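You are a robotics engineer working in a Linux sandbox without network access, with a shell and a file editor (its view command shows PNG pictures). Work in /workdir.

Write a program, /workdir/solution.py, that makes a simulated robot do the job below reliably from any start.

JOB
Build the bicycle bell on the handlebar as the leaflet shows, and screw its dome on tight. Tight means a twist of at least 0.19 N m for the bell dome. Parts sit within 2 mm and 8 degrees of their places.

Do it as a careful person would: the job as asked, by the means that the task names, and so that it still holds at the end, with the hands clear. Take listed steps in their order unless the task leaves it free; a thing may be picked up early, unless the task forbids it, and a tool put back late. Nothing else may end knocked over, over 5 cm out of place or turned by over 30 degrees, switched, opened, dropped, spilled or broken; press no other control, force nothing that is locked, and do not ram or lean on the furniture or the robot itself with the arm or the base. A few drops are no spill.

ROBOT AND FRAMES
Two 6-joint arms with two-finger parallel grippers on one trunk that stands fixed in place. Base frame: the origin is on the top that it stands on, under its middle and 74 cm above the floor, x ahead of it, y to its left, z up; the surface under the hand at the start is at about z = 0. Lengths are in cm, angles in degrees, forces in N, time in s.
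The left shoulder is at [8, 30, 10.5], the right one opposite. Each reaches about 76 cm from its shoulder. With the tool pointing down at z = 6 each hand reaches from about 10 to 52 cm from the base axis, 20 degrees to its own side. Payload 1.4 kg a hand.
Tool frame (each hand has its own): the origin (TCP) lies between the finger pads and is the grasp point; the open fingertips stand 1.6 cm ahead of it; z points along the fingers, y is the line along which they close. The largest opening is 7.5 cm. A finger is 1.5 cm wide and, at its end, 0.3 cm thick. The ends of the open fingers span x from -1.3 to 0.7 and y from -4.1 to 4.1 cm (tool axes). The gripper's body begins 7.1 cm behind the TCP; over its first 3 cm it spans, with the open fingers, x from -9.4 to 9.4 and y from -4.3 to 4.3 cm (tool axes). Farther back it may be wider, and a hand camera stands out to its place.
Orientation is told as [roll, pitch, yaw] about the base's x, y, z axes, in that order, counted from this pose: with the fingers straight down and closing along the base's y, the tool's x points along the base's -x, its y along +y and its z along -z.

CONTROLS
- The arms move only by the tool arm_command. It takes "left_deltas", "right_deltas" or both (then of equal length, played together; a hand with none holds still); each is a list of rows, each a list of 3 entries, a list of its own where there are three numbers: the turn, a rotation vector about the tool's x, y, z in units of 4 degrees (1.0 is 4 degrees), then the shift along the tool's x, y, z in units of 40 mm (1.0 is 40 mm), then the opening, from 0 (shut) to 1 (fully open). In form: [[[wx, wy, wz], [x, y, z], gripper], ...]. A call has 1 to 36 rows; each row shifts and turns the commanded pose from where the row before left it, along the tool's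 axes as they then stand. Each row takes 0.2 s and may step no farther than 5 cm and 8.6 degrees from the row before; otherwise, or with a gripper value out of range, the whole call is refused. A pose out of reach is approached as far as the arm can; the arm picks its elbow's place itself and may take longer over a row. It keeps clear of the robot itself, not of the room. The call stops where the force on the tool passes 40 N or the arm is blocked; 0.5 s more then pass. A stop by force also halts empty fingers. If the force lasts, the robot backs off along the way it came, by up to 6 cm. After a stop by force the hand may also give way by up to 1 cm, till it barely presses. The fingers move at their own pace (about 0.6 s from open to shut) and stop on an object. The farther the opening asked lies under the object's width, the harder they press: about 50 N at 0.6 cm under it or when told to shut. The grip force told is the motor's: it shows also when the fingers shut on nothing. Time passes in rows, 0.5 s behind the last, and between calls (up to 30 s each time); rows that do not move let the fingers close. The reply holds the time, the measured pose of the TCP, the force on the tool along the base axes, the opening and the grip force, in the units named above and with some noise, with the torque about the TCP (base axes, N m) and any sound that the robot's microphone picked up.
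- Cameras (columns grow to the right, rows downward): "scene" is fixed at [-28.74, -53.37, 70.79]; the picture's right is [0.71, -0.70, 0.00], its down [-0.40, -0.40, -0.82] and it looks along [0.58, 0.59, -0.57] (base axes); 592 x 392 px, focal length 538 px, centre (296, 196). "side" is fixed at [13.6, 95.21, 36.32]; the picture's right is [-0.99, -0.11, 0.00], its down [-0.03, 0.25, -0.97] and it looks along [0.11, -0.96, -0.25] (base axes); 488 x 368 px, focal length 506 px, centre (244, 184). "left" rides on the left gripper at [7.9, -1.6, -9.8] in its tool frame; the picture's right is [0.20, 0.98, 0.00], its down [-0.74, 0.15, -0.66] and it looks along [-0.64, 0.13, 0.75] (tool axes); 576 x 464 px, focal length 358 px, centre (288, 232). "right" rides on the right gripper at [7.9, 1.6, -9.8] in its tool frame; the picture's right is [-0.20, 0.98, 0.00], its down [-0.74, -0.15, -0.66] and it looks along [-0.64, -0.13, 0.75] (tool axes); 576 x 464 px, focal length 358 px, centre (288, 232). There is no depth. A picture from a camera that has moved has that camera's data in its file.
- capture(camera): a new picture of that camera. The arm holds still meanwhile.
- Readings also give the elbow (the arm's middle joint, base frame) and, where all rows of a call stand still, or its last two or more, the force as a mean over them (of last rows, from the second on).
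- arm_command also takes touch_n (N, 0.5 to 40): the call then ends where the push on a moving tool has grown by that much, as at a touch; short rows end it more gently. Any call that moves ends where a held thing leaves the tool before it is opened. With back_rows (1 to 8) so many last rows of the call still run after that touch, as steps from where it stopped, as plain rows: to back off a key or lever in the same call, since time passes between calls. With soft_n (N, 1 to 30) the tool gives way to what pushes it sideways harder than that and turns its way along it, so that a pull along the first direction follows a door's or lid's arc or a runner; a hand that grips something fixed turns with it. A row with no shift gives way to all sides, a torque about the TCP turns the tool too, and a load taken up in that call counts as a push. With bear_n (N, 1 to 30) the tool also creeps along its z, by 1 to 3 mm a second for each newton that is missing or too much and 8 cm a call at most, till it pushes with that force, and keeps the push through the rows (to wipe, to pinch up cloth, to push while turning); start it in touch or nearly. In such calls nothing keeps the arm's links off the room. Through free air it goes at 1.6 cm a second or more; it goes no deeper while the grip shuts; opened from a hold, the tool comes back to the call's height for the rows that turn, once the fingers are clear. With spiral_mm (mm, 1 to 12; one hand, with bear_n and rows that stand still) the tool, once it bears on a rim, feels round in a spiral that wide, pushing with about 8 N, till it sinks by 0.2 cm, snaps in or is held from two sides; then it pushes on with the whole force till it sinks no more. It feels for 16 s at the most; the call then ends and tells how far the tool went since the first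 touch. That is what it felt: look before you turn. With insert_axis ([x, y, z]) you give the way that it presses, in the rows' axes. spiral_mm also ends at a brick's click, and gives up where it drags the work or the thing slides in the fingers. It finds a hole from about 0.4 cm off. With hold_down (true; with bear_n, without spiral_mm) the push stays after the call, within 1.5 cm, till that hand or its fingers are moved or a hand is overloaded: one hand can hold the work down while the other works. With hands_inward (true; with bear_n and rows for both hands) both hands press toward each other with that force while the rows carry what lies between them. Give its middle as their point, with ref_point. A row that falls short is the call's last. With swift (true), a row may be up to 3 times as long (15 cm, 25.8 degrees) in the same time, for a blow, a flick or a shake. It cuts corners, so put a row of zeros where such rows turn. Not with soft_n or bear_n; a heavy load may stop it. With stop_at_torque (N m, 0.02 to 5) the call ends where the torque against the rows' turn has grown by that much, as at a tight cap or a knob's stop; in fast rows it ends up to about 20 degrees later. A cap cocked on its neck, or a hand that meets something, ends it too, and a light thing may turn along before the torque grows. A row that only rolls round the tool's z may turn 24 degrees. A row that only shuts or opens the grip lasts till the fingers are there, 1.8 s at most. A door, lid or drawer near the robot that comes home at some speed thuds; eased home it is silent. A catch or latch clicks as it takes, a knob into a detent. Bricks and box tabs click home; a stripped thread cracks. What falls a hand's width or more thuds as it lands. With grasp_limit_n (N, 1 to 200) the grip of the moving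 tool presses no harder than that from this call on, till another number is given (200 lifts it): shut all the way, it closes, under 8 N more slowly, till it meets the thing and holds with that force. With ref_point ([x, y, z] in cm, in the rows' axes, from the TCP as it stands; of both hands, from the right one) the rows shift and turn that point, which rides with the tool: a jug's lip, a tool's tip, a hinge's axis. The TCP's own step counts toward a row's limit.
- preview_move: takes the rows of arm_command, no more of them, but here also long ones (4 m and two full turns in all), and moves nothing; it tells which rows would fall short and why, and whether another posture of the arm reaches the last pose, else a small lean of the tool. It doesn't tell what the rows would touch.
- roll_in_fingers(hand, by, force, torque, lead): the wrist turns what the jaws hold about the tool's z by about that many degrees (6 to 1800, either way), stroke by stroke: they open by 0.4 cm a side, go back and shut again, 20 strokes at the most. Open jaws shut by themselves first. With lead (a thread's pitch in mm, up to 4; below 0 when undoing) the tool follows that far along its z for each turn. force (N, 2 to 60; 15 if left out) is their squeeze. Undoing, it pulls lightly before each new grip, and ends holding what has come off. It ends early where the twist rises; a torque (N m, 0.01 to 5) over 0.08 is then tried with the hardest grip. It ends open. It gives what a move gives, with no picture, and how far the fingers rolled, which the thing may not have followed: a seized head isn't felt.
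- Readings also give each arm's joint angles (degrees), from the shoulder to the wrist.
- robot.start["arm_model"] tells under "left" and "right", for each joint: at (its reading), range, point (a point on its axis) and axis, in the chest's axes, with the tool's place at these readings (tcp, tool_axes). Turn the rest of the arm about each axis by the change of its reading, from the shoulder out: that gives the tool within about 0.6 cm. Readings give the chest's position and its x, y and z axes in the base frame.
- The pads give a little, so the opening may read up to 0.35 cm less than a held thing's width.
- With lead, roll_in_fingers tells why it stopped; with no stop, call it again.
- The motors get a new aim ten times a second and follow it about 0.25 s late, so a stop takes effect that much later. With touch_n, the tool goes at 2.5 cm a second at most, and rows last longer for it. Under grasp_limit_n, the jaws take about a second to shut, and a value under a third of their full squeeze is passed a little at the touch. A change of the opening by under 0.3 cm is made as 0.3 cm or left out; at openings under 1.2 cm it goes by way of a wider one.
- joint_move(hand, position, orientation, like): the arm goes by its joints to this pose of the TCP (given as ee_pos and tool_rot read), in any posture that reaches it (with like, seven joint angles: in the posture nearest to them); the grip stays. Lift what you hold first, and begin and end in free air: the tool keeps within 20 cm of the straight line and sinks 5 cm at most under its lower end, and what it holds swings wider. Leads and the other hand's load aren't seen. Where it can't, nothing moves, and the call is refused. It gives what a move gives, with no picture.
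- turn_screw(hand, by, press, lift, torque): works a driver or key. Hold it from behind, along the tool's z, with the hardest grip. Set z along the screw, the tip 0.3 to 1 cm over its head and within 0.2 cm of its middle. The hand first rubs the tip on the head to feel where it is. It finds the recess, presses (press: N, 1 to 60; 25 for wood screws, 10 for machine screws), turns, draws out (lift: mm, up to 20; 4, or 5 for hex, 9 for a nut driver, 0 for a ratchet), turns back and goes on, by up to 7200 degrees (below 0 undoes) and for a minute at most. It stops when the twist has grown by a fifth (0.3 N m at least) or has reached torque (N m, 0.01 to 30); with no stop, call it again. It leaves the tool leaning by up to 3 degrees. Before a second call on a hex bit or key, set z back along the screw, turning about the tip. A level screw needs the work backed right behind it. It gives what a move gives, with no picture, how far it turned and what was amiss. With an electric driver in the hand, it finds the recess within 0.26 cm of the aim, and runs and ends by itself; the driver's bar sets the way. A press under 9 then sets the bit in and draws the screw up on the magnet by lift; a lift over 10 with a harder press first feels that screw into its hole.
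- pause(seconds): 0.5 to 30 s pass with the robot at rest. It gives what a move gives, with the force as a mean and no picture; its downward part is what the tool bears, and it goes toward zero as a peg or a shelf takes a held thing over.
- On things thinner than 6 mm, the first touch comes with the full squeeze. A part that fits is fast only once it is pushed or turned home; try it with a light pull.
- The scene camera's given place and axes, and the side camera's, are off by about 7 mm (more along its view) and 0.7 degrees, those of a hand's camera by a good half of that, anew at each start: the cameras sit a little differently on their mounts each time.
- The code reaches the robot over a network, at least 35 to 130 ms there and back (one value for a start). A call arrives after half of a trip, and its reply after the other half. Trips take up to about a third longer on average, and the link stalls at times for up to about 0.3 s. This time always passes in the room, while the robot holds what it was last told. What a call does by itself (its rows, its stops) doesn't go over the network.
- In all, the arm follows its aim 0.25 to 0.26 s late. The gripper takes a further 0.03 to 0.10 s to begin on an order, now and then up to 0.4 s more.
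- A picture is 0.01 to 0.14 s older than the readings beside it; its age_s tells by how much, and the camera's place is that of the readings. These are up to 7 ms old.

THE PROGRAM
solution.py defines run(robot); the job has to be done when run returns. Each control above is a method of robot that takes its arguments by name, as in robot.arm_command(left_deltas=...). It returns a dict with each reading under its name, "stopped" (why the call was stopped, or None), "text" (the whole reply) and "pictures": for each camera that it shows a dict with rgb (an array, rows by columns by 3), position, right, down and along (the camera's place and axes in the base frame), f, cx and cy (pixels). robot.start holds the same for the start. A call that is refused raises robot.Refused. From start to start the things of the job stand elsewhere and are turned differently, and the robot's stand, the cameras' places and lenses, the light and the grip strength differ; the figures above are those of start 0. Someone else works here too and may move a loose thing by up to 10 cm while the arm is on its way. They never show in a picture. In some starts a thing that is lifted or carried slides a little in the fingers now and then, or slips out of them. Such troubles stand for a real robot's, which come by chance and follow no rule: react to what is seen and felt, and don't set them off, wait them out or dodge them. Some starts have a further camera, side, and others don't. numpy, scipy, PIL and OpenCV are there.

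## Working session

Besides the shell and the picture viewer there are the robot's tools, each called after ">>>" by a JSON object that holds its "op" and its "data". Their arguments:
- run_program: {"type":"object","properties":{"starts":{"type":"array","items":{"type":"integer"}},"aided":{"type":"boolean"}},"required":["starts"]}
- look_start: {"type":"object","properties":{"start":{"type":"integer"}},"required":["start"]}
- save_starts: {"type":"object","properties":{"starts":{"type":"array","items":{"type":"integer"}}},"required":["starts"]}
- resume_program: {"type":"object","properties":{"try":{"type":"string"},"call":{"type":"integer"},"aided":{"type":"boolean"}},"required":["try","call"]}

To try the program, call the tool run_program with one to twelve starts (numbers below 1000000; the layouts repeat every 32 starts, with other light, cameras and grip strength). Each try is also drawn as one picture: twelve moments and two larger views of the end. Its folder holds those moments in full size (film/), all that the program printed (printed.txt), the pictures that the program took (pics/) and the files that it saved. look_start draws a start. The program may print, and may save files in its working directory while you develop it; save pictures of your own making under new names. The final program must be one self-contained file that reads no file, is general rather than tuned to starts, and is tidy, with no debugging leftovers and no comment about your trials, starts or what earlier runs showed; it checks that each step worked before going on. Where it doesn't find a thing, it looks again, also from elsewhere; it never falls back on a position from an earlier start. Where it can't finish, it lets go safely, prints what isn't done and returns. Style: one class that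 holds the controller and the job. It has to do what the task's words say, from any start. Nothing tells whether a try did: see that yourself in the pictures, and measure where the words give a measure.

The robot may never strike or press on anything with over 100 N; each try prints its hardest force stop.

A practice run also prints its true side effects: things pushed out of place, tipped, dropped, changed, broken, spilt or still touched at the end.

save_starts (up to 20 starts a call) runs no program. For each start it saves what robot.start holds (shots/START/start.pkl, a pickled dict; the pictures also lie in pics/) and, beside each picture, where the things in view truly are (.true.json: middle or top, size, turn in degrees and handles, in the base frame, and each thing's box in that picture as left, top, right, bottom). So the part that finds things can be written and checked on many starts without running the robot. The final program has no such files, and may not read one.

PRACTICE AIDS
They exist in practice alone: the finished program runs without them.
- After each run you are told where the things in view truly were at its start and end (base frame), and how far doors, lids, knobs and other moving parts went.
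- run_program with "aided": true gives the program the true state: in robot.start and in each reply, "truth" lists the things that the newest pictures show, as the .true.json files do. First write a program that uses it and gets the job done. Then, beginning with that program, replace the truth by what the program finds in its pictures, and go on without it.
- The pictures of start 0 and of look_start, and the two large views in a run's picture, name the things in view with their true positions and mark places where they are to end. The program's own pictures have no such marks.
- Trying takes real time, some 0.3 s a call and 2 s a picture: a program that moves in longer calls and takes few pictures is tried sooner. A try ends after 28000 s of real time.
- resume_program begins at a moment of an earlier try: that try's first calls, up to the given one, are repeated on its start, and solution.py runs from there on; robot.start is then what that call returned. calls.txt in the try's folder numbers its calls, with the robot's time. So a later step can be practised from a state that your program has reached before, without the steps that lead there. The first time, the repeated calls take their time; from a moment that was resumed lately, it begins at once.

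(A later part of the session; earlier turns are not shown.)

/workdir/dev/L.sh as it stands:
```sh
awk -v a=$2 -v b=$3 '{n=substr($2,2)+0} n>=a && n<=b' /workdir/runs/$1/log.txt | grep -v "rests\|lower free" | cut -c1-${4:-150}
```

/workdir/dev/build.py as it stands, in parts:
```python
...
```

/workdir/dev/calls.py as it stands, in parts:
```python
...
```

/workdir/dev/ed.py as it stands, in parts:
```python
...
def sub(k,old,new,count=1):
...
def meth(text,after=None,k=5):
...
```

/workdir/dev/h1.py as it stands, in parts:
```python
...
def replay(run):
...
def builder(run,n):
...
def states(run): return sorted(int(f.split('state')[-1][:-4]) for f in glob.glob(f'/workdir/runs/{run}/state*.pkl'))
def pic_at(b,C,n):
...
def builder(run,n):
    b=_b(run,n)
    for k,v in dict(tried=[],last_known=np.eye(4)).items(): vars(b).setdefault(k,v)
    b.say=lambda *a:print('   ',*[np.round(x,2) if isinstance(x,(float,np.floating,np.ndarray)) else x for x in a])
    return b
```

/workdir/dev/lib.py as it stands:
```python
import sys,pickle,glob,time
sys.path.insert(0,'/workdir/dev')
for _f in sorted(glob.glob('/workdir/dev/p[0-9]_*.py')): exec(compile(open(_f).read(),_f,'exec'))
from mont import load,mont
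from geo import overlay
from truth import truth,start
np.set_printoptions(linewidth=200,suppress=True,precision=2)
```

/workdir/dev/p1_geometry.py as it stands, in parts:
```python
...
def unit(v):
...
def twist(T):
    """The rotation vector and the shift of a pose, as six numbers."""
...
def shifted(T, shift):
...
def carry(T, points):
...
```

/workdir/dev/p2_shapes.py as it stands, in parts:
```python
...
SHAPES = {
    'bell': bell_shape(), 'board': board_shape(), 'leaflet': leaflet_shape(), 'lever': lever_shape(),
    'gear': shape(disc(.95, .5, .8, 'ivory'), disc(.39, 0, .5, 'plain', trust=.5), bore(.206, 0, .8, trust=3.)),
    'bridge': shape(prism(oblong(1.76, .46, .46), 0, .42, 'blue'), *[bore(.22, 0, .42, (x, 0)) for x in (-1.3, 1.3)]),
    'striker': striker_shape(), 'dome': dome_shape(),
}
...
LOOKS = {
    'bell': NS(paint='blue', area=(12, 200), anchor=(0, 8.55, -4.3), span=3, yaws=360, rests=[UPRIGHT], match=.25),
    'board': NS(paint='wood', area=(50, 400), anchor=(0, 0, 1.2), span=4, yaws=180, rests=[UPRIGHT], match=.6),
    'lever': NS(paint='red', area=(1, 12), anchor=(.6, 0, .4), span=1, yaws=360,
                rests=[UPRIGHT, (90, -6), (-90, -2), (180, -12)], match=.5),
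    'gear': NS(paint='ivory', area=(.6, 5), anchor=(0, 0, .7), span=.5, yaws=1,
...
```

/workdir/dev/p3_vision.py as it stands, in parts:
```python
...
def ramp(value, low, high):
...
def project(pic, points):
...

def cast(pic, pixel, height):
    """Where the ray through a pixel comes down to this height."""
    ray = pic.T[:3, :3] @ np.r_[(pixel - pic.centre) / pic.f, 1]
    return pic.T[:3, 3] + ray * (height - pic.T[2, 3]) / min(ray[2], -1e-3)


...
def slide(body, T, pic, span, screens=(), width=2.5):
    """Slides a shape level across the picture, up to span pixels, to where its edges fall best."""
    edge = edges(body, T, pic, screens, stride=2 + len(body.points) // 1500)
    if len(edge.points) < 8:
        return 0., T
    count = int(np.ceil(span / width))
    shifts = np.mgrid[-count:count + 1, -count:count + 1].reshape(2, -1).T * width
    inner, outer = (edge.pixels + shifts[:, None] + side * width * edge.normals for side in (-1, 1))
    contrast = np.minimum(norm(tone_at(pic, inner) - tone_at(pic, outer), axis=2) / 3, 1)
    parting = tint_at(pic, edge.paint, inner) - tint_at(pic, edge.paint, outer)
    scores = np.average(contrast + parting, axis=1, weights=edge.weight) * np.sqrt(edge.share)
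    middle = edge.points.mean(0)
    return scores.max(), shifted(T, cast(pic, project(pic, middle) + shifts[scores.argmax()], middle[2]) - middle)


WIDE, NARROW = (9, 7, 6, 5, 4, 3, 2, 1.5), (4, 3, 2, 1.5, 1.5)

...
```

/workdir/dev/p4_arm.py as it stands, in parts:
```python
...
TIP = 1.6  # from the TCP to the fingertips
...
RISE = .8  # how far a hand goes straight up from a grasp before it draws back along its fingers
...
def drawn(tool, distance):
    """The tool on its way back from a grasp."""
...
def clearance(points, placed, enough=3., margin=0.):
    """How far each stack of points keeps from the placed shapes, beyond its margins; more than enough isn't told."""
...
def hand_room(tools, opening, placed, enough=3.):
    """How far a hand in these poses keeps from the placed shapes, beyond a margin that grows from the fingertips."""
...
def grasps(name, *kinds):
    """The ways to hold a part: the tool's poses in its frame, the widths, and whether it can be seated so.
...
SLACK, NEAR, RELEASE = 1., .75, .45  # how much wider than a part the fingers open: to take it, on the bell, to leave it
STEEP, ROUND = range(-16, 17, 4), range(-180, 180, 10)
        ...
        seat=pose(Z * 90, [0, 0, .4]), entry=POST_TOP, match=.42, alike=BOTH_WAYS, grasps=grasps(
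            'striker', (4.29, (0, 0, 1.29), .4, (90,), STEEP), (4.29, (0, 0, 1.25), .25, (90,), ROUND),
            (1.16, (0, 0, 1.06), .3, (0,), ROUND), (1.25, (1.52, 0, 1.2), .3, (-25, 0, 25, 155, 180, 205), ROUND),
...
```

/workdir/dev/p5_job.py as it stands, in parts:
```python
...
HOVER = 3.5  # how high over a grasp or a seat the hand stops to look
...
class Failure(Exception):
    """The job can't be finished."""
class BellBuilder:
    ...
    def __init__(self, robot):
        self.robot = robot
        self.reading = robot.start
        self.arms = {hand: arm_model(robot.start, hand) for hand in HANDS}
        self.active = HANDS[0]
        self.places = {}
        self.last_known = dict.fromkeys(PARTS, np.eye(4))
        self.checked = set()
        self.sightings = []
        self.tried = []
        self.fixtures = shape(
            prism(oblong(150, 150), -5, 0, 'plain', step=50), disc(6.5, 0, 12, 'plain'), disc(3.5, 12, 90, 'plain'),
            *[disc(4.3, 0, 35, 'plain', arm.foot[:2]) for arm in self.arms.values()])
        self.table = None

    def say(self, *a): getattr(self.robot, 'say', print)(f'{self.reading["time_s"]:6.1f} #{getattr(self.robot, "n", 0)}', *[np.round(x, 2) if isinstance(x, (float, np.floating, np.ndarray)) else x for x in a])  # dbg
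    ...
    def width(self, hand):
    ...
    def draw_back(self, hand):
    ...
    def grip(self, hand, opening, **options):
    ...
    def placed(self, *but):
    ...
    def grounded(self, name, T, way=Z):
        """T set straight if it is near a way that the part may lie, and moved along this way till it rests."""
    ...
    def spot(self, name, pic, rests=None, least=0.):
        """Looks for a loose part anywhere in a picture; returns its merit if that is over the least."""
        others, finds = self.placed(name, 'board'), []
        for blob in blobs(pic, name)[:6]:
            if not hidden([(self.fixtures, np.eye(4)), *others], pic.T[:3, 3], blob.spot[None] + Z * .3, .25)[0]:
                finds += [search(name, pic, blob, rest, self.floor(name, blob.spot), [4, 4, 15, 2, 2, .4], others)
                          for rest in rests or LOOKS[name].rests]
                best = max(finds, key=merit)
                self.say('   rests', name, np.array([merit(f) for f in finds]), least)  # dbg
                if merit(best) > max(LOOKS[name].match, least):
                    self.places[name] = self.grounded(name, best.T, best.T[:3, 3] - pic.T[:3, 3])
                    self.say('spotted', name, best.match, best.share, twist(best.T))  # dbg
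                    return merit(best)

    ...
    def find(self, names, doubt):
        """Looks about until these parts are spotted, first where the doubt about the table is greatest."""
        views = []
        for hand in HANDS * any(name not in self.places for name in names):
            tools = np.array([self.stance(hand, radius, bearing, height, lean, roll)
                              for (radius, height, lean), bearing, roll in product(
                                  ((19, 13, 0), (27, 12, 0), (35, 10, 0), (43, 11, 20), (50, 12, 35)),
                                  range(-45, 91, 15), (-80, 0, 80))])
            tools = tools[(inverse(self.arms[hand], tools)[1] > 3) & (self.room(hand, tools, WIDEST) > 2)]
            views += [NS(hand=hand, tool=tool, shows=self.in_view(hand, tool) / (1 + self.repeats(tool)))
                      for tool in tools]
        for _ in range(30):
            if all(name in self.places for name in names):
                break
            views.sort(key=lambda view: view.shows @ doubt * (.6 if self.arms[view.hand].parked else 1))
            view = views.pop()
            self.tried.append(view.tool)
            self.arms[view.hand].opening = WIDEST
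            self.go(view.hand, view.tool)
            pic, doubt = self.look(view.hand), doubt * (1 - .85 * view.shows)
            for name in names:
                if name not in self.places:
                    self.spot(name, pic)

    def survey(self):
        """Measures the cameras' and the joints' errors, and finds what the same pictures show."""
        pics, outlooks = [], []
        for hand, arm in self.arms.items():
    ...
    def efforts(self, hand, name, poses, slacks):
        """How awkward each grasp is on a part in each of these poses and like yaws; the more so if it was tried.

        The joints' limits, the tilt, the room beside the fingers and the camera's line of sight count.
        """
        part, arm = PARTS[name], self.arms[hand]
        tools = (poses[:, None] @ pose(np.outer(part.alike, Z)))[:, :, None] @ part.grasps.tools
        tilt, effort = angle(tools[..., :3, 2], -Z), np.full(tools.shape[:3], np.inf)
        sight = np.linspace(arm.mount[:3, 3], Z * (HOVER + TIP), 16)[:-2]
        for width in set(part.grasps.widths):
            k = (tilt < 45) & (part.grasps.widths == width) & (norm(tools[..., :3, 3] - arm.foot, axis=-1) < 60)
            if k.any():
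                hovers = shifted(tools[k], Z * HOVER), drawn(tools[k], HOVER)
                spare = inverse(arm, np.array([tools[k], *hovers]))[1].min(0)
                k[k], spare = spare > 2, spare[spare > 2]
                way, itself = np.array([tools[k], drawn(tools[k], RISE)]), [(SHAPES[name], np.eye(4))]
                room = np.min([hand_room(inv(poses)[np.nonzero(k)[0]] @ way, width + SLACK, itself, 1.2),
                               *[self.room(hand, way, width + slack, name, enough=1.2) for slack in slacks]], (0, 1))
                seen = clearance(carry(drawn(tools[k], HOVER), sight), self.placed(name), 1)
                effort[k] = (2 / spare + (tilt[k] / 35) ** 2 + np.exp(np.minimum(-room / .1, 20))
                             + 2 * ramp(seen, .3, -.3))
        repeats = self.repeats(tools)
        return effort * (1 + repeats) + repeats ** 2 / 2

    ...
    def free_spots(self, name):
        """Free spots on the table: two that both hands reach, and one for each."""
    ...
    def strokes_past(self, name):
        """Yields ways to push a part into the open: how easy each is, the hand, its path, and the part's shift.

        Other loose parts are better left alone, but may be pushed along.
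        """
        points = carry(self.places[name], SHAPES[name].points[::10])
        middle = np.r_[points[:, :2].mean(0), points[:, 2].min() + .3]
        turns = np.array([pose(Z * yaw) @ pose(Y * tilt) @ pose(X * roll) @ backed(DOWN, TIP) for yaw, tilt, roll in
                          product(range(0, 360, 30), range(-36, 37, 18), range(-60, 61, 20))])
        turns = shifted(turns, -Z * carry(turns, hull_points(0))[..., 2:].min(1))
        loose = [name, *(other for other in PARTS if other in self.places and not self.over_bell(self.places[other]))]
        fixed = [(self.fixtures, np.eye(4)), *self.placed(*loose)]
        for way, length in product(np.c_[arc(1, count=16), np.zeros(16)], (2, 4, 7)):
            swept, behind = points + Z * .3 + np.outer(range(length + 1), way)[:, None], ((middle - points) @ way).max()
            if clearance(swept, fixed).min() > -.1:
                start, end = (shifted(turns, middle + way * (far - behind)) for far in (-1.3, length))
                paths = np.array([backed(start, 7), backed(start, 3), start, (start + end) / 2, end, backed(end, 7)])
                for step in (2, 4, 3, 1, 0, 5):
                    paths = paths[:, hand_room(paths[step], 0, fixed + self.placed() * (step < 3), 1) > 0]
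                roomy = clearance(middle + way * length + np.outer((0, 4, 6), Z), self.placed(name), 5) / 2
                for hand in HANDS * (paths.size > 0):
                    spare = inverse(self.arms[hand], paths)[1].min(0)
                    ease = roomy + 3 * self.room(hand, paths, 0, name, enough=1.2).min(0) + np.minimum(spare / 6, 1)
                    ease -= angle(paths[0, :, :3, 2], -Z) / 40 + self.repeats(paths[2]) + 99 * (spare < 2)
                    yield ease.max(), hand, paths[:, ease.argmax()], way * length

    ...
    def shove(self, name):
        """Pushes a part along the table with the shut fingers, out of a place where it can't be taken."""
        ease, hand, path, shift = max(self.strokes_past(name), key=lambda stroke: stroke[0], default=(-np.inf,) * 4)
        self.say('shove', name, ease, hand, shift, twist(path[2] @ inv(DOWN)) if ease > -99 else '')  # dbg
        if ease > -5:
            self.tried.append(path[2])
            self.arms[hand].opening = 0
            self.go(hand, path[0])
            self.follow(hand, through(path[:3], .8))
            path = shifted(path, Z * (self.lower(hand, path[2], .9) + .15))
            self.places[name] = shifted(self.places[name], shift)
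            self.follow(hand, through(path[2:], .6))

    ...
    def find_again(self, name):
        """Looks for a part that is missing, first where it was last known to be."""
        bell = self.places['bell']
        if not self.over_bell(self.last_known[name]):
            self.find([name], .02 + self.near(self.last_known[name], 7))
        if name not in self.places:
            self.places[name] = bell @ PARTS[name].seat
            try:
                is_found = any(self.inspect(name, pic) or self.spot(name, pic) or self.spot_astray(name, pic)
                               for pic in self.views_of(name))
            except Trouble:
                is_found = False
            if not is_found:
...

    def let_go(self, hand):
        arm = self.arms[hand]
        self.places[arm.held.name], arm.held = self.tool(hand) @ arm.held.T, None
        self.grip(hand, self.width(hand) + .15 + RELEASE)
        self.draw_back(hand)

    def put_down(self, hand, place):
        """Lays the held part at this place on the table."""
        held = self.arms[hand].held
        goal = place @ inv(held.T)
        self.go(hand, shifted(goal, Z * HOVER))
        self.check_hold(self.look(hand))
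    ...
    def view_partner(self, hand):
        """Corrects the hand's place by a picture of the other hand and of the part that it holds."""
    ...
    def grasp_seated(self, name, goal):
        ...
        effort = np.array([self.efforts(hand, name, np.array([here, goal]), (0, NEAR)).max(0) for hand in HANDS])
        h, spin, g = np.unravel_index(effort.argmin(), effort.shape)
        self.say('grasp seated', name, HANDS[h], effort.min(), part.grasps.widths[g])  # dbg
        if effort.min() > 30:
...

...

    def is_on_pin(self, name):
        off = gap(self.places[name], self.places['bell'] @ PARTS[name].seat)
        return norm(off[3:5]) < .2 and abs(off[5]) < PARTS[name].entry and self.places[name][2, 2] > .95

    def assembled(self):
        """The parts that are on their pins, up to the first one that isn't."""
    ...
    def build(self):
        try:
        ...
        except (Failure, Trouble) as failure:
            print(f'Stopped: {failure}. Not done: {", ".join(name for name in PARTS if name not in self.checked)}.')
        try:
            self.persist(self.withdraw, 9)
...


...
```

```bash
cd /workdir/dev; sh L.sh 036_start129 273 302 200; sh L.sh 036_start129 60 80 200; python full.py 036_start129:273,277,289,300,328,371 && echo ok
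```

```text
 385.8 #273 anchor bell 0.48 0.68 [-0.35  0.71 -0.16 -0.28 -0.05  0.21]
 385.8 #273 inspect bridge 0.08 0.74 [-0.2  -0.66  0.64 -0.01  0.01 -0.02]
 385.8 #273 spotted bridge 0.85 0.62 [-4.14  0.11 10.33 28.9  -0.16 -0.07]
 385.8 #273 == check gear
 385.8 #274 anchor bell 0.5 0.69 [-0.05  0.08 -0.    0.    0.    0.  ]
 385.8 #274 inspect gear 0.54 0.75 [-0.75  2.36 -0.18  0.02  0.01  0.03]
 385.8 #274 == check lever
 385.8 #275 anchor bell 0.5 0.69 [-0.04 -0.01  0.02  0.    0.    0.  ]
 385.8 #275 inspect lever 0.53 0.7 [ 0.99 -3.43  0.86  0.    0.01 -0.02]
 385.8 #275 == advance bridge
 385.8 #275 plan bridge left stop 15 total 3.73 efforts 1.01 0.62 pick [ 0.36 -3.99 10.33 28.87 -0.15  1.7 ] put [ 1.05 -3.91 29.99 35.47  4.98  1.7 ] w 0.92
 401.9 #277 anchor bell 0.49 0.74 [ 0.   -0.05  0.06 -0.18 -0.22  0.03]
 401.9 #277 hover bridge [ 0.  0. -0.  0.  0.  0.  0.  0.] 0.0 [-0.  0.  0.  0.  0.  0.]
 401.9 #277 TROUBLE the bridge is no longer where it was
 411.8 #281 spotted bridge 0.82 1.0 [-0.42  0.4  10.15 28.54 -0.51  0.32]
 411.8 #281 == check gear
 411.8 #282 anchor bell 0.3 0.19 [ 0.38  0.38  0.34  0.03 -0.09  0.4 ]
 411.8 #282 inspect gear 0.75 0.33 [-0.81  1.1  -0.5   0.   -0.    0.01]
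 411.8 #282 == check lever
 411.8 #283 anchor bell 0.23 0.16 [-0.69  0.04 -0.71 -0.65 -0.45 -0.6 ]
 423.2 #286 anchor bell 0.64 0.92 [-0.39  0.04 -0.34 -0.07  0.18  0.03]
 423.2 #286 inspect lever 0.79 0.8 [ 2.36 -3.63  0.25 -0.   -0.01  0.07]
 423.2 #286 == advance bridge
 423.2 #286 plan bridge left stop 16 total 5.45 efforts 1.9 1.44 pick [-0.89  9.97 10.13 27.63 -0.82  1.63] put [-5.24  9.07 59.84 35.11  4.32  1.63] w 0.92
 440.1 #289 anchor bell 0.51 0.72 [ 0.01  0.02 -0.24 -0.44 -0.32  0.08]
 440.1 #289 hover bridge [ 0.    0.    0.05 -0.18 -0.   -0.   -0.    0.  ] 0.0 [ 0.   -0.   -0.17 -0.04  0.01  0.  ]
 440.1 #289 TROUBLE the bridge is no longer where it was
 451.8 #295 spotted bridge 0.82 1.0 [-3.45 -1.02 10.92 28.67 -0.04  0.35]
 451.8 #295 == check gear
 451.8 #296 anchor bell 0.38 0.71 [-0.09  0.56  0.06 -0.11  0.02  0.16]
 451.8 #296 inspect gear 0.76 0.73 [-2.08  0.46 -1.04  0.    0.01  0.01]
 451.8 #296 == check lever
 451.8 #297 anchor bell 0.38 0.7 [-0.14  0.06 -0.05 -0.    0.    0.02]
 451.8 #297 inspect lever 0.76 0.17 [-0.19 -1.35 -0.53 -0.02  0.01  0.06]
 451.8 #297 == advance bridge
 451.8 #297 plan bridge right stop 8 total 3.84 efforts 1.2 0.62 pick [-0.   -0.   10.93 29.89 -0.04  1.66] put [ 0.    0.    0.   15.66 -7.    1.66] w 0.92
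 470.5 #300 anchor bell 0.15 0.52 [-0.01  0.01 -2.32 -0.03  0.27 -0.14]
 470.5 #300 hover bridge [ 0.  0. -0. -0.  0.  0.  0.  0.] 0.0 [-0. -0.  0.  0.  0.  0.]
 470.5 #300 TROUBLE the bridge is no longer where it was
 111.4 #62 lower bears [-0.02 -0.13  0.1   0.06 -0.03 -0.18] 0.26 3.7
 112.2 #63 touch [ 1.   -2.5  -0.38] -0.18 drift [ 0.    0.    0.    0.    0.   -0.19]
 115.8 #66 close lever [0.7 0.7] 1.0 [ 0.14  0.11 -0.35 -0.04  0.01 -0.  ]
 115.8 #66 true TRUE dz 0.03 free -0.10 tilt 0
 125.0 #77 lower bears [ 0.06  0.2  -0.13 -0.15 -0.08 -2.99] 2.07 -0.1
 125.8 #78 TROUBLE a finger has come down on something by the lever
ok
```

View /tmp/a.png

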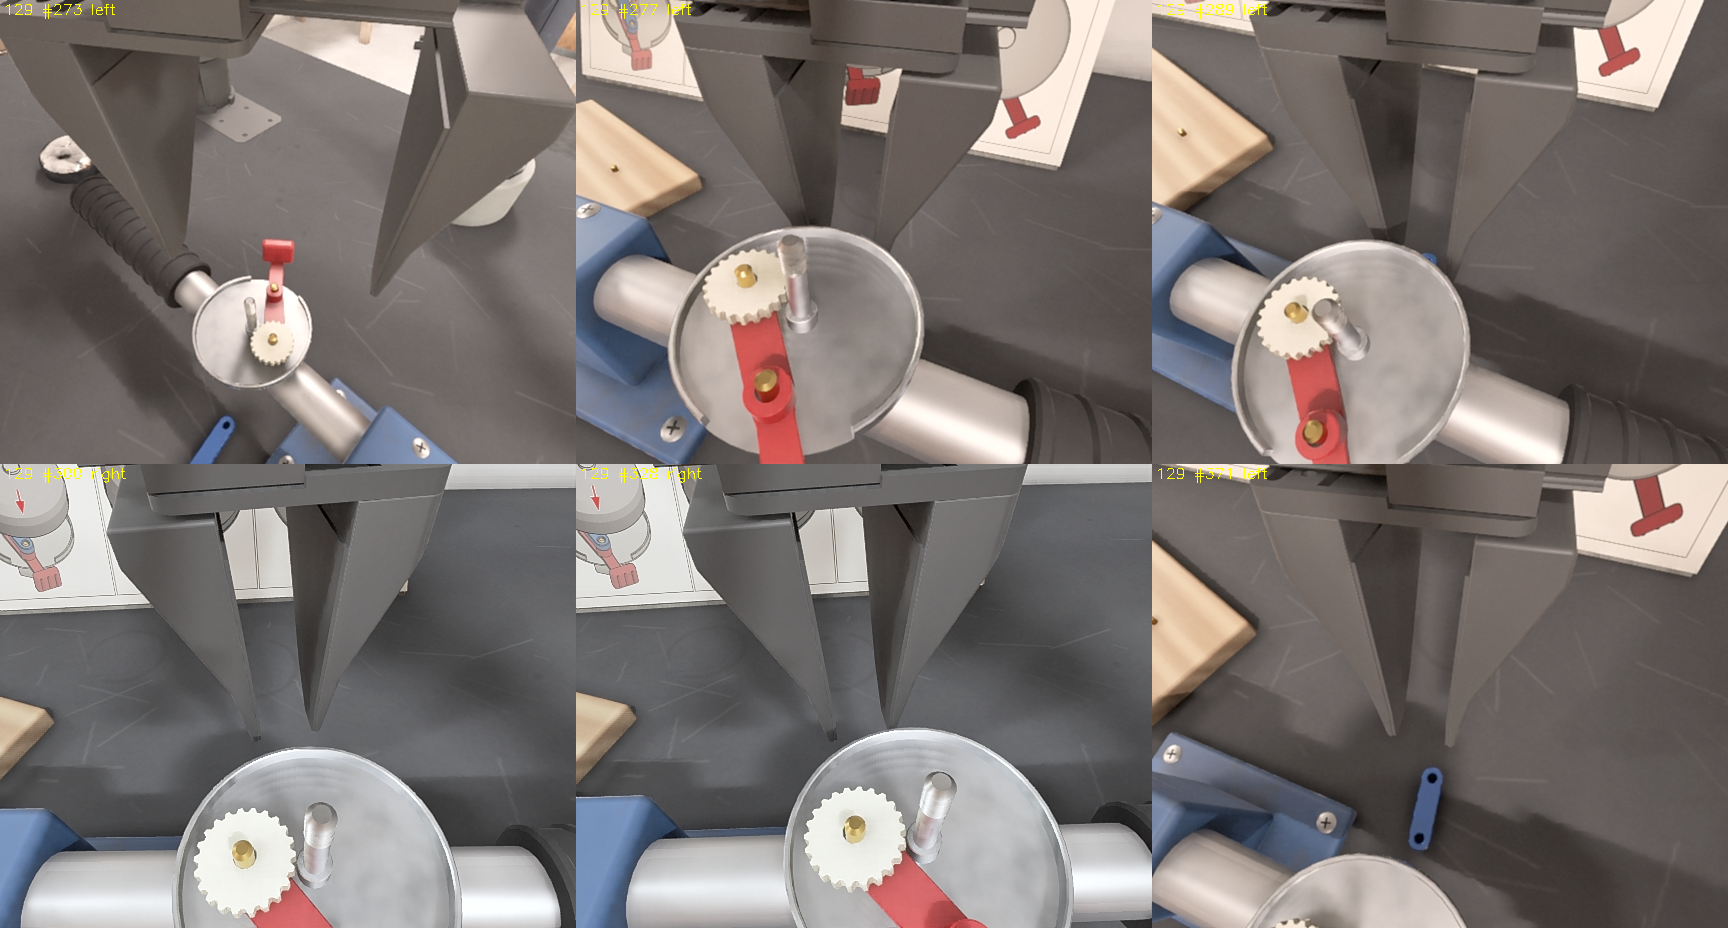

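```bash
cd /workdir/dev; sh L.sh 036_start140 450 496 170; python calls.py 036_start140 484 493; echo; sh L.sh 036_start118 365 472 170 | grep -v anchor
```

```text
 947.0 #450 anchor bell 0.59 0.74 [-0.   -0.01 -0.   -0.   -0.    0.  ]
 947.0 #450 inspect lever 0.72 0.64 [ 0.85 -3.58 -3.31 -0.02  0.02  0.25]
 947.0 #450 == advance dome
 947.0 #450 plan dome right stop 1 total 0.34 efforts 0.09 0.25 pick [ -0.     0.    29.23  20.5  -21.99   2.01] put [ -0.     0.   150.86  30.53  -5.92  10.1 ] w 5.76
 958.8 #452 hover dome [ 0.43  0.44  0.47  0.55 -0.02  0.    0.02 -0.05] 1.0 [ 1.6   2.41  3.38 -0.39 -0.21 -0.13]
 970.9 #463 lower bears [-0.1  -0.2   0.06 -0.05  0.05 -1.79] 2.14 0.0
 971.8 #464 touch [ 0.    0.   -0.39] -1.79 drift [0.   0.   0.   0.   0.   0.11]
 981.0 #471 lower bears [ 0.05  0.04 -0.14 -0.06 -0.    0.02] 0.22 4.3
 981.9 #472 touch [ 5.   -5.   -0.39] 0.02 drift [0.   0.   0.   0.   0.   0.11]
 986.9 #475 close dome [0.61 0.63] 1.0 [ 0.07  1.4   1.7  -0.02  0.05 -0.  ]
 986.9 #475 true TRUE dz 0.03 free -0.05 tilt 0
1001.3 #491 lower bears [ 0.15  0.22  1.06 -0.04  0.01 -0.75] 2.19 0.3
1002.1 #492 TROUBLE a finger has come down on something by the dome
1010.1 #496 spotted dome 0.49 1.0 [  2.     1.33  -0.36  20.01 -22.25  -0.11]
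1010.1 #496 == check striker
484 arm_ r 1 [0.03 0.01 0.22] {} 995.1 [ 20.07 -21.74   2.77] [ 2.   0.6 34.4] F [-0.7  0.2 -0.1] T [-0.03  0.   -0.01] 6.72 0.0 
485 arm_ r 1 [-0.04  0.01  0.22] {} 996.0 [ 20.09 -21.73   2.76] [ 2.   0.5 34.4] F [ 0.4 -0.3 -0.3] T [-0.01  0.01  0.01] 6.72 0.0 
486 arm_ r 1 [-0.03  0.01  0.22] {} 996.9 [ 20.09 -21.73   2.76] [ 2.   0.5 34.4] F [-0.5  0.3  0.1] T [ 0.02  0.03 -0.01] 6.72 0.0 
487 arm_ r 1 [-0.03  0.01  0.22] {} 997.8 [ 20.09 -21.73   2.76] [ 2.   0.5 34.4] F [ 0.4  0.9 -1. ] T [0.01 0.03 0.02] 6.72 0.0 
488 arm_ r 1 [-0.03  0.01  0.22] {} 998.6 [ 20.16 -21.69   2.7 ] [ 2.   0.4 34.4] F [ 0.1 -1.1  0.1] T [-0.01 -0.01 -0.01] 6.72 0.1 
489 arm_ r 1 [0.01 0.01 0.22] {} 999.5 [ 20.15 -21.69   2.7 ] [ 2.   0.4 34.4] F [0.6 0.2 0.6] T [0.   0.03 0.03] 6.72 0.0 
490 arm_ r 1 [0.01 0.01 0.22] {} 1000.4 [ 20.15 -21.69   2.7 ] [ 2.   0.4 34.4] F [ 0.1 -0.1  0. ] T [-0.02  0.02 -0.04] 6.72 0.0 
491 arm_ r 1 [0.01 0.01 0.22] {} 1001.3 [ 20.15 -21.69   2.7 ] [ 2.   0.4 34.4] F [-0.1  0.9  0.3] T [-0.02 -0.02 -0.01] 6.72 0.0 
492 arm_ r 1 [ 0.01  0.03 -0.7 ] {} 1002.1 [ 20.1  -21.73   3.16] [ 2.   0.7 34.5] F [-0.2  0.1 -0.6] T [ 0.   -0.04 -0.02] 6.72 0.1 
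493 arm_ r 1 [0 0 0] {} 1003.2 [ 20.18 -21.7    3.21] [ 2.   0.3 34.5] F [-0.8  0.1 -0.3] T [ 0.01 -0.02  0.  ] 7.33 0.0 

 497.8 #365 inspect bridge 0.85 0.43 [-1.28  0.2  -1.83  0.02 -0.01 -0.04]
 497.8 #365 == advance dome
 497.8 #365 plan dome right stop 0 total 5.35 efforts 0.11 0.11 pick [  0.    -0.   148.05  22.    -6.17   3.42] put [  0.    -0.   148.05  22.    -6.17   3.42] w 5.76
 512.2 #367 hover dome [ 0.34  0.33  0.49  1.11 -0.4  -0.02  0.02 -0.07] 1.0 [-0.51  1.61 -0.78 -0.16  0.29 -0.06]
 519.5 #372 lower bears [-0.11  0.17 -0.03 -0.07 -0.08 -0.17] 0.18 4.4
 520.3 #373 touch [ 0.    0.   -1.82] -0.17 drift [0.   0.   0.   0.   0.   0.07]
 522.3 #375 close dome [0.48 0.5 ] 1.0 [ 1.32  1.46  0.44  0.03 -0.26  0.01]
 522.3 #375 true TRUE dz -0.07 free 0.05 tilt 180
 529.3 #383 grip 5.57 57.0
 529.3 #383 off [ 0.    0.14 -0.    0.03  0.   -0.15]
 531.3 #384 TROUBLE the dome has slipped out of the fingers
 541.6 #388 spotted dome 0.38 1.0 [-176.67    1.44   -2.45   22.32   -6.15    2.51]
 541.6 #388 == check striker
 541.6 #389 inspect striker 0.66 0.49 [ 0.25 -2.06  0.78 -0.   -0.    0.02]
 541.6 #389 == check bridge
 541.6 #390 inspect bridge 0.81 0.55 [-1.21  0.31  0.03  0.    0.01  0.02]
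 541.6 #390 == check lever
 541.6 #391 inspect lever 0.53 0.67 [ 3.72 -3.49 -2.67 -0.   -0.02  0.12]
 541.6 #391 == advance dome
 541.6 #391 plan dome right stop 0 total 5.36 efforts 0.11 0.11 pick [  0.    -0.   119.07  22.23  -6.08   3.42] put [  0.    -0.   119.07  22.23  -6.08   3.42] w 5.76
 562.2 #394 hover dome [ 0.39  0.39 -0.15  0.09 -0.33  0.   -0.    0.01] 1.0 [-1.14  0.14  1.46 -0.02  0.2   0.16]
 571.3 #401 lower bears [-0.27  0.13  0.16 -0.07 -0.04  0.19] 0.21 4.8
 572.1 #402 touch [ 0.    0.   -1.81] 0.19 drift [-0.01 -0.01 -0.03  0.16  0.1  -0.27]
 574.1 #404 close dome [0.5  0.53] 1.0 [ 1.71  0.28  0.21 -0.18 -0.02  0.  ]
 574.1 #404 true TRUE dz -0.04 free -0.05 tilt 180
 580.7 #411 grip 5.57 57.3
 580.7 #411 off [-0.   -0.05  0.   -0.01 -0.   -0.01]
 582.3 #413 hold dome [0.46 0.47] [-0.   -0.24  0.    0.03  0.   -0.  ] TRUE dz -0.06 free -0.10 tilt 179
 582.3 #413 meeting 3.53 0.27 [26.16  2.76 16.25] (array([-0.,  1., -0.]), array([-0.9, -0. , -0.3])) (array([ 0.1, -1. , -0.1]), array([ 0.3,  0.1, -0.9])) 5.76
 600.6 #416 hold dome [0.5  0.53] [-0.05 -0.06  0.    0.02 -0.01  0.  ] TRUE dz -0.18 free -0.02 tilt 92
 609.7 #420 partner 0.6 1.0 [-1.08  0.44  0.58  0.13 -0.46 -0.04]
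 609.7 #420 offered [0.76 0.77] 0.93 [-0.26  0.07  1.29  0.02  0.01 -0.  ]
 611.5 #422 partner 0.54 1.0 [ 0.83 -1.49 -0.29  0.02  0.11 -0.06]
 611.5 #422 offered [0.61 0.63] 0.92 [ 0.93 -0.2   0.22  0.01  0.02 -0.05]
 614.1 #425 grip 5.66 49.5
 629.7 #430 hold dome [0.65 0.67] [ 0.03 -0.27  0.   -0.04 -0.04 -0.  ] TRUE dz -0.22 free 0.02 tilt 2
 636.9 #437 lower bears [ 0.14  0.43 -0.14 -0.11 -0.02 -0.26] 0.6 5.2
 640.8 #440 == advance dome
 640.8 #440 plan dome right stop 1 total 0.36 efforts 0.11 0.25 pick [ -0.    -0.   165.06  17.54   6.56   2.01] put [  0.     0.   150.14  30.84  -5.97  10.1 ] w 5.76
 657.8 #443 hover dome [ 0.35  0.42  0.31  1.65 -1.19 -0.05  0.02  0.05] 1.0 [ 1.43  6.09  2.2  -0.43  0.18  0.11]
 663.6 #447 lower bears [ 0.04  0.21  0.14 -0.05  0.05 -0.52] 0.37 3.8
 664.4 #448 touch [ 0.    0.   -0.64] -0.52 drift [0.   0.   0.   0.   0.   0.19]
 674.4 #457 lower bears [-0.37  0.16 -0.01  0.05 -0.1  -0.44] 0.51 4.5
 675.3 #458 touch [ 2.5  -0.5  -0.64] -0.44 drift [0.   0.   0.   0.   0.   0.19]
 679.5 #461 close dome [0.37 0.44] 1.0 [ 0.35 -0.26 -3.83 -0.07  0.04 -0.  ]
 679.5 #461 true TRUE dz -0.18 free -0.31 tilt 0
 684.0 #466 grip 5.63 57.2
 684.0 #466 off [ 0.    0.13 -0.   -0.02  0.    0.06]
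 691.6 #470 hold dome [0.4  0.63] [-1.01  6.09  1.13  0.15  0.02  0.22] TRUE dz 0.05 free -0.08 tilt 5
 691.6 #470 line up 3.3 [ 2.87  6.    0.97 -0.05  0.05  0.18]
 691.6 #470 TROUBLE the dome has turned too far in the fingers
 701.2 #472 hold dome [0.54 0.54] [ 0.02  0.21 -0.    0.02  0.01  0.  ] TRUE dz -0.23 free -0.03 tilt 2
```

```bash
cd /workdir/dev; sh L.sh 036_start123 233 241 170; sh L.sh 036_start123 335 372 170| grep -v anchor; grep "spotted striker" ../runs/036_start123/log.txt | head -3
```

```text
 385.5 #233 anchor bell 0.34 0.79 [-0.13  0.09  0.05  0.   -0.03  0.07]
 385.5 #233 inspect lever 0.72 0.49 [ 2.51 -1.66 -2.7   0.01  0.   -0.07]
 385.5 #233 == advance striker
 385.5 #233 plan striker right stop 1 total 1.23 efforts 0.88 0.35 pick [  2.36 -15.88  16.79  24.17 -13.87   2.46] put [ -0.22 -16.    -1.59  29.62 -11.56  10.16] w 4.29
 396.4 #235 anchor bell 0.42 0.5 [ 0.1   0.02 -0.91 -0.07  0.04 -0.05]
 396.4 #235 hover striker [ 0.    0.   -0.99 -0.58 -0.65  0.01 -0.01 -0.  ] 1.0 [-0.03 -0.01  1.82 -0.02 -0.13  0.  ]
 396.4 #235 TROUBLE the striker is no longer where it was
 413.4 #241 spotted striker 0.61 1.0 [-102.58  147.76    2.97   20.18  -12.28    1.41]
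 413.4 #241 == check bridge
 606.4 #336 hold striker [0.4  0.41] [ 0.36 -0.36 -0.4   0.02 -0.01 -0.  ] TRUE dz -0.04 free 0.09 tilt 180
 606.4 #336 meeting 3.65 0.37 [33.11 -0.89 15.47] (array([ 0. ,  1. , -0.2]), array([ 0.6, -0.1, -0.8])) (array([ 0.1, -1. ,  0. ]), array([ 0.6,  0. , -0.8])) 4.29
 623.3 #339 hold striker [0.48 0.48] [ 0.07  0.19  1.03  0.07  0.02 -0.  ] TRUE dz 0.08 free -0.05 tilt 100
 632.3 #343 partner 0.13 1.0 [-0.72  1.87  2.69  0.1   0.41 -0.5 ]
 632.3 #343 offered [0.13 0.14] 1.0 [-1.36  1.    0.28 -0.05 -0.1  -0.22]
 634.1 #345 partner 0.11 1.0 [-0.93  1.64  2.7   0.06  0.05 -0.23]
 634.1 #345 offered [0.09 0.1 ] 1.0 [-0.87  1.99 -0.47 -0.07 -0.06 -0.15]
 638.3 #349 grip 4.12 55.4
 641.7 #351 tight route [-1.56 -1.56 -1.56 -1.56 -1.02 -0.88 -1.56 -1.56 -1.56 -1.56 -1.02 -0.88] 1.12
 659.6 #355 hold striker [0.67 0.65] [ 1.91 -1.01  6.15  0.07  0.4  -0.01] TRUE dz -0.26 free 0.13 tilt 2
 664.5 #360 lower bears [-0.    0.19 -0.04  0.    0.08 -0.26] 0.36 4.0
 667.9 #363 == advance striker
 667.9 #363 plan striker right stop 1 total 0.94 efforts 0.7 0.24 pick [ 0.52 -3.98 15.03 15.98 -7.05  2.5 ] put [ -0.06  -4.    -1.6   29.87 -11.57  10.19] w 4.29
 679.0 #366 hover striker [ 0.    0.    1.72  1.67  1.17  0.01  0.03 -0.05] 1.0 [ 0.04 -0.01 -3.75 -0.28 -0.68 -0.  ]
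 679.0 #366 TROUBLE the striker is no longer where it was
 697.6 #372 spotted striker 0.74 1.0 [  3.36   1.84 104.67   7.67  -1.06   0.42]
 697.6 #372 == check bridge
  63.9 #28 spotted striker 0.73 1.0 [ -1.35  -1.21 -73.1   24.39 -13.69   0.09]
 413.4 #241 spotted striker 0.61 1.0 [-102.58  147.76    2.97   20.18  -12.28    1.41]
 559.1 #312 spotted striker 0.5 1.0 [-84.1  155.11  -2.72  36.1   -6.46   1.62]
```

```bash
cd /workdir/dev; mkdir -p bak036; cp p[1-5]_*.py bak036/; cat > ed38.py <<'EOF'
from ed import *
meth('''
def hidden(placed, eyes, points, slack):
    """Which points lie behind or inside the placed shapes, these grown by the slack; each may have its own eye."""
    out = np.zeros(len(points), bool)
    for body, T in placed:
        back = inv(T)
        ends = carry(back, eyes), carry(back, points)
        for solid in body.solids:
            a, b = np.broadcast_arrays(*(end @ solid.normals.T - solid.offsets - slack for end in ends))
            near = ~((a > 0) & (b > 0)).any(1)
            a, b = a[near], b[near]
            cross = a / np.where(a == b, 1e-9, a - b)
            out[near] |= np.where(a > 0, cross, 0).max(1) < np.where(b > 0, cross, 1).min(1)
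    return out
''',k=3)
sub(3,'''def cast(pic, pixel, height):
    """Where the ray through a pixel comes down to this height."""
    ray = pic.T[:3, :3] @ np.r_[(pixel - pic.centre) / pic.f, 1]
    return''','''def ray_through(pic, pixel):
    return unit(pic.T[:3, :3] @ np.r_[(pixel - pic.centre) / pic.f, 1])


def cast(pic, pixel, height):
    """Where the ray through a pixel comes down to this height."""
    ray = ray_through(pic, pixel)
    return''')
sub(3,'''"""Slides a shape level across the picture, up to span pixels, to where its edges fall best."""''','''"""Slides a shape across the picture, up to span pixels, to where its edges fall best; level, if seen from above."""''')
sub(3,'''    middle = edge.points.mean(0)
    return scores.max(), shifted(T, cast(pic, project(pic, middle) + shifts[scores.argmax()], middle[2]) - middle)
''','''    middle = edge.points.mean(0)
    sight, ray = middle - pic.T[:3, 3], ray_through(pic, project(pic, middle) + shifts[scores.argmax()])
    normal = Z if ray[2] < -.35 else sight
    return scores.max(), shifted(T, ray * (sight @ normal) / (ray @ normal) - sight)
''')
sub(4,"(4.29, (0, 0, 1.29), .4, (90,), STEEP)","(4.29, (0, 0, 1.29), .55, (90,), STEEP)")
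meth('''
    def let_go(self, hand):
        """Opens the fingers as far as there is room for, so that they don't drag the part along, and draws back."""
        arm, tool = self.arms[hand], self.tool(hand)
        openings = self.width(hand) + .15 + np.linspace(3 * RELEASE, RELEASE, 5)
        room = np.array([self.room(hand, tool, opening, enough=1) for opening in openings])
        self.places[arm.held.name], arm.held = tool @ arm.held.T, None
        self.grip(hand, openings[np.argmax(room > min(room[-1], .15) - .01)])
        self.say('release', arm.opening - openings[-1], room)  # dbg
        self.draw_back(hand)
''')
sub(5,'''        sight = np.linspace(arm.mount[:3, 3], Z * (HOVER + TIP), 16)[:-2]
''','')
sub(5,'''                way, itself = np.array([tools[k], drawn(tools[k], RISE)]), [(SHAPES[name], np.eye(4))]
                room = np.min([hand_room(inv(poses)[np.nonzero(k)[0]] @ way, width + SLACK, itself, 1.2),
                               *[self.room(hand, way, width + slack, name, enough=1.2) for slack in slacks]], (0, 1))
                seen = clearance(carry(drawn(tools[k], HOVER), sight), self.placed(name), 1)
                effort[k] = (2 / spare + (tilt[k] / 35) ** 2 + np.exp(np.minimum(-room / .1, 20))
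                             + 2 * ramp(seen, .3, -.3))
''','''                places, way = poses[np.nonzero(k)[0]], np.array([tools[k], drawn(tools[k], RISE)])
                room = np.min([hand_room(inv(places) @ way, width + SLACK, [(SHAPES[name], np.eye(4))], 1.2),
                               *[self.room(hand, way, width + slack, name, enough=1.2) for slack in slacks]], (0, 1))
                eyes = [carry(drawn(tools[k], back), arm.mount[:3, 3]) for back in (1, HOVER)]
                blind = sum(hidden(self.placed(name), eye, places[:, :3, 3] + Z * .6, .3) for eye in eyes)
                effort[k] = (2 / spare + (tilt[k] / 35) ** 2 + np.exp(np.minimum(-room / .1, 20))
                             + 4 * blind * (places[:, 2, 3] < 4) + ramp(norm((eyes[0] - arm.foot)[:, :2], axis=1), 9, 7))
''')
sub(5,'''The joints' limits, the tilt, the room beside the fingers and the camera's line of sight count.''','''The joints' limits, the tilt, the room beside the fingers, and the camera's sight and room count.''')
sub(5,'''        h, spin, g = np.unravel_index(effort.argmin(), effort.shape)
        self.say('grasp seated\'''','''        h, spin, g = np.unravel_index((effort + 1.5 * ~part.grasps.seats).argmin(), effort.shape)
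        self.say('grasp seated\'''')
sub(5,'''                roomy = clearance(middle + way * length + np.outer((0, 4, 6), Z), self.placed(name), 5) / 2
''','''                goal = middle + way * length
                roomy = (clearance(goal + np.outer((0, 4, 6), Z), self.placed(name), 5) / 2
                         - norm(goal - open_spots, axis=1).min() / 8)
''')
sub(5,'''        fixed = [(self.fixtures, np.eye(4)), *self.placed(*loose)]
''','''        fixed, open_spots = [(self.fixtures, np.eye(4)), *self.placed(*loose)], self.free_spots(name)
''')
sub(5,"        if ease > -5:","        if ease > -8:")
# hunches
sub(5,'''        self.tried = []
''','''        self.tried = []
        self.glimpses = []
''')
sub(5,'''                self.say('   rests', name''','''                self.glimpses.append(best)
                self.say('   rests', name''')
sub(5,'''        """Looks for a part that is missing, first where it was last known to be."""
        bell = self.places['bell']
''','''        """Looks for a missing part, first where it was last known to be. At worst, the best glimpse is followed up."""
        bell, self.glimpses = self.places['bell'], []
''')
sub(5,'''        if name not in self.places:
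            raise Failure(f'the {name} is nowhere to be seen')
''','''        if name not in self.places:
            if max(map(merit, self.glimpses), default=0) < .6 * LOOKS[name].match:
                raise Failure(f'the {name} is nowhere to be seen')
            self.places[name] = self.grounded(name, max(self.glimpses, key=merit).T)
            self.say('glimpse', name, max(map(merit, self.glimpses)), twist(self.places[name]))  # dbg
''')
sub(5,'''    def is_on_pin(self, name):
        off''','''    def is_on_pin(self, name):
        if name not in self.places:
            return False
        off''')
sub(5,'''            print(f'Stopped: {failure}. Not done: {", ".join(name for name in PARTS if name not in self.checked)}.')
''','''            undone = [f'{"check" if name in self.assembled() else "fit"} the {name}'
                      for name in PARTS if name not in self.checked]
            print(f'Stopped: {failure}. Still to do: {", ".join(undone)}.')
''')
EOF
python ed38.py && python build.py && cat > g5.py <<'EOF'
from h1 import *
import time
for run,n0,ns in (('036_start110',354,(382,385)),):
    st,C=replay(run);print(states(run))
EOF
./py g5.py; ./py g5.py >/dev/null; ls ../runs/036_start123 | grep state | tr '\n' ' '
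```

```text
1858 lines
[28, 65, 79, 80, 115, 132, 133, 134, 156, 158, 159, 189, 201, 202, 203, 239, 268, 286, 301, 343, 353, 354, 385, 394, 436, 437, 438, 445, 446, 447, 460, 461, 462]
state101.pkl state133.pkl state146.pkl state147.pkl state171.pkl state186.pkl state187.pkl state188.pkl state219.pkl state231.pkl state232.pkl state233.pkl state237.pkl state242.pkl state243.pkl state273.pkl state28.pkl state288.pkl state311.pkl state313.pkl state314.pkl state345.pkl state363.pkl state368.pkl state375.pkl state376.pkl state409.pkl state441.pkl state462.pkl state463.pkl state464.pkl state465.pkl state49.pkl state499.pkl state518.pkl state583.pkl state584.pkl state81.pkl 
```

```bash
cd /workdir/dev; sed -i "s/dict(tried=\[\],last_known=np.eye(4))/dict(tried=[],glimpses=[],last_known=np.eye(4))/" h1.py; cat > g5.py <<'EOF'
from h1 import *
for run,n in (('036_start110',385),('036_start123',345),('036_start118',422)):
    st,C=replay(run);b=builder(run,n);p=pic_at(b,C,n);b.view_partner(p.hand)
EOF
./py g5.py
```

```text
    partner 0.65 0.98 [-0.56  1.06  2.17 -0.54  0.2  -0.05]
    offered [0.73 0.76] 0.99 [ 1.2   0.02 -0.29  0.   -0.01  0.02]
    partner 0.7 1.0 [-3.37 -3.42  0.92  0.6   0.22  0.11]
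    offered [0.74 0.74] 1.0 [ 0.21 -0.31  0.11 -0.   -0.   -0.  ]
    partner 0.57 1.0 [-0.26 -0.73 -0.27 -0.01  0.03 -0.01]
    offered [0.64 0.63] 0.92 [ 0.37 -0.07  0.12  0.   -0.   -0.01]
```

```bash
cd /workdir/dev; python build.py
```

```text
1858 lines
```

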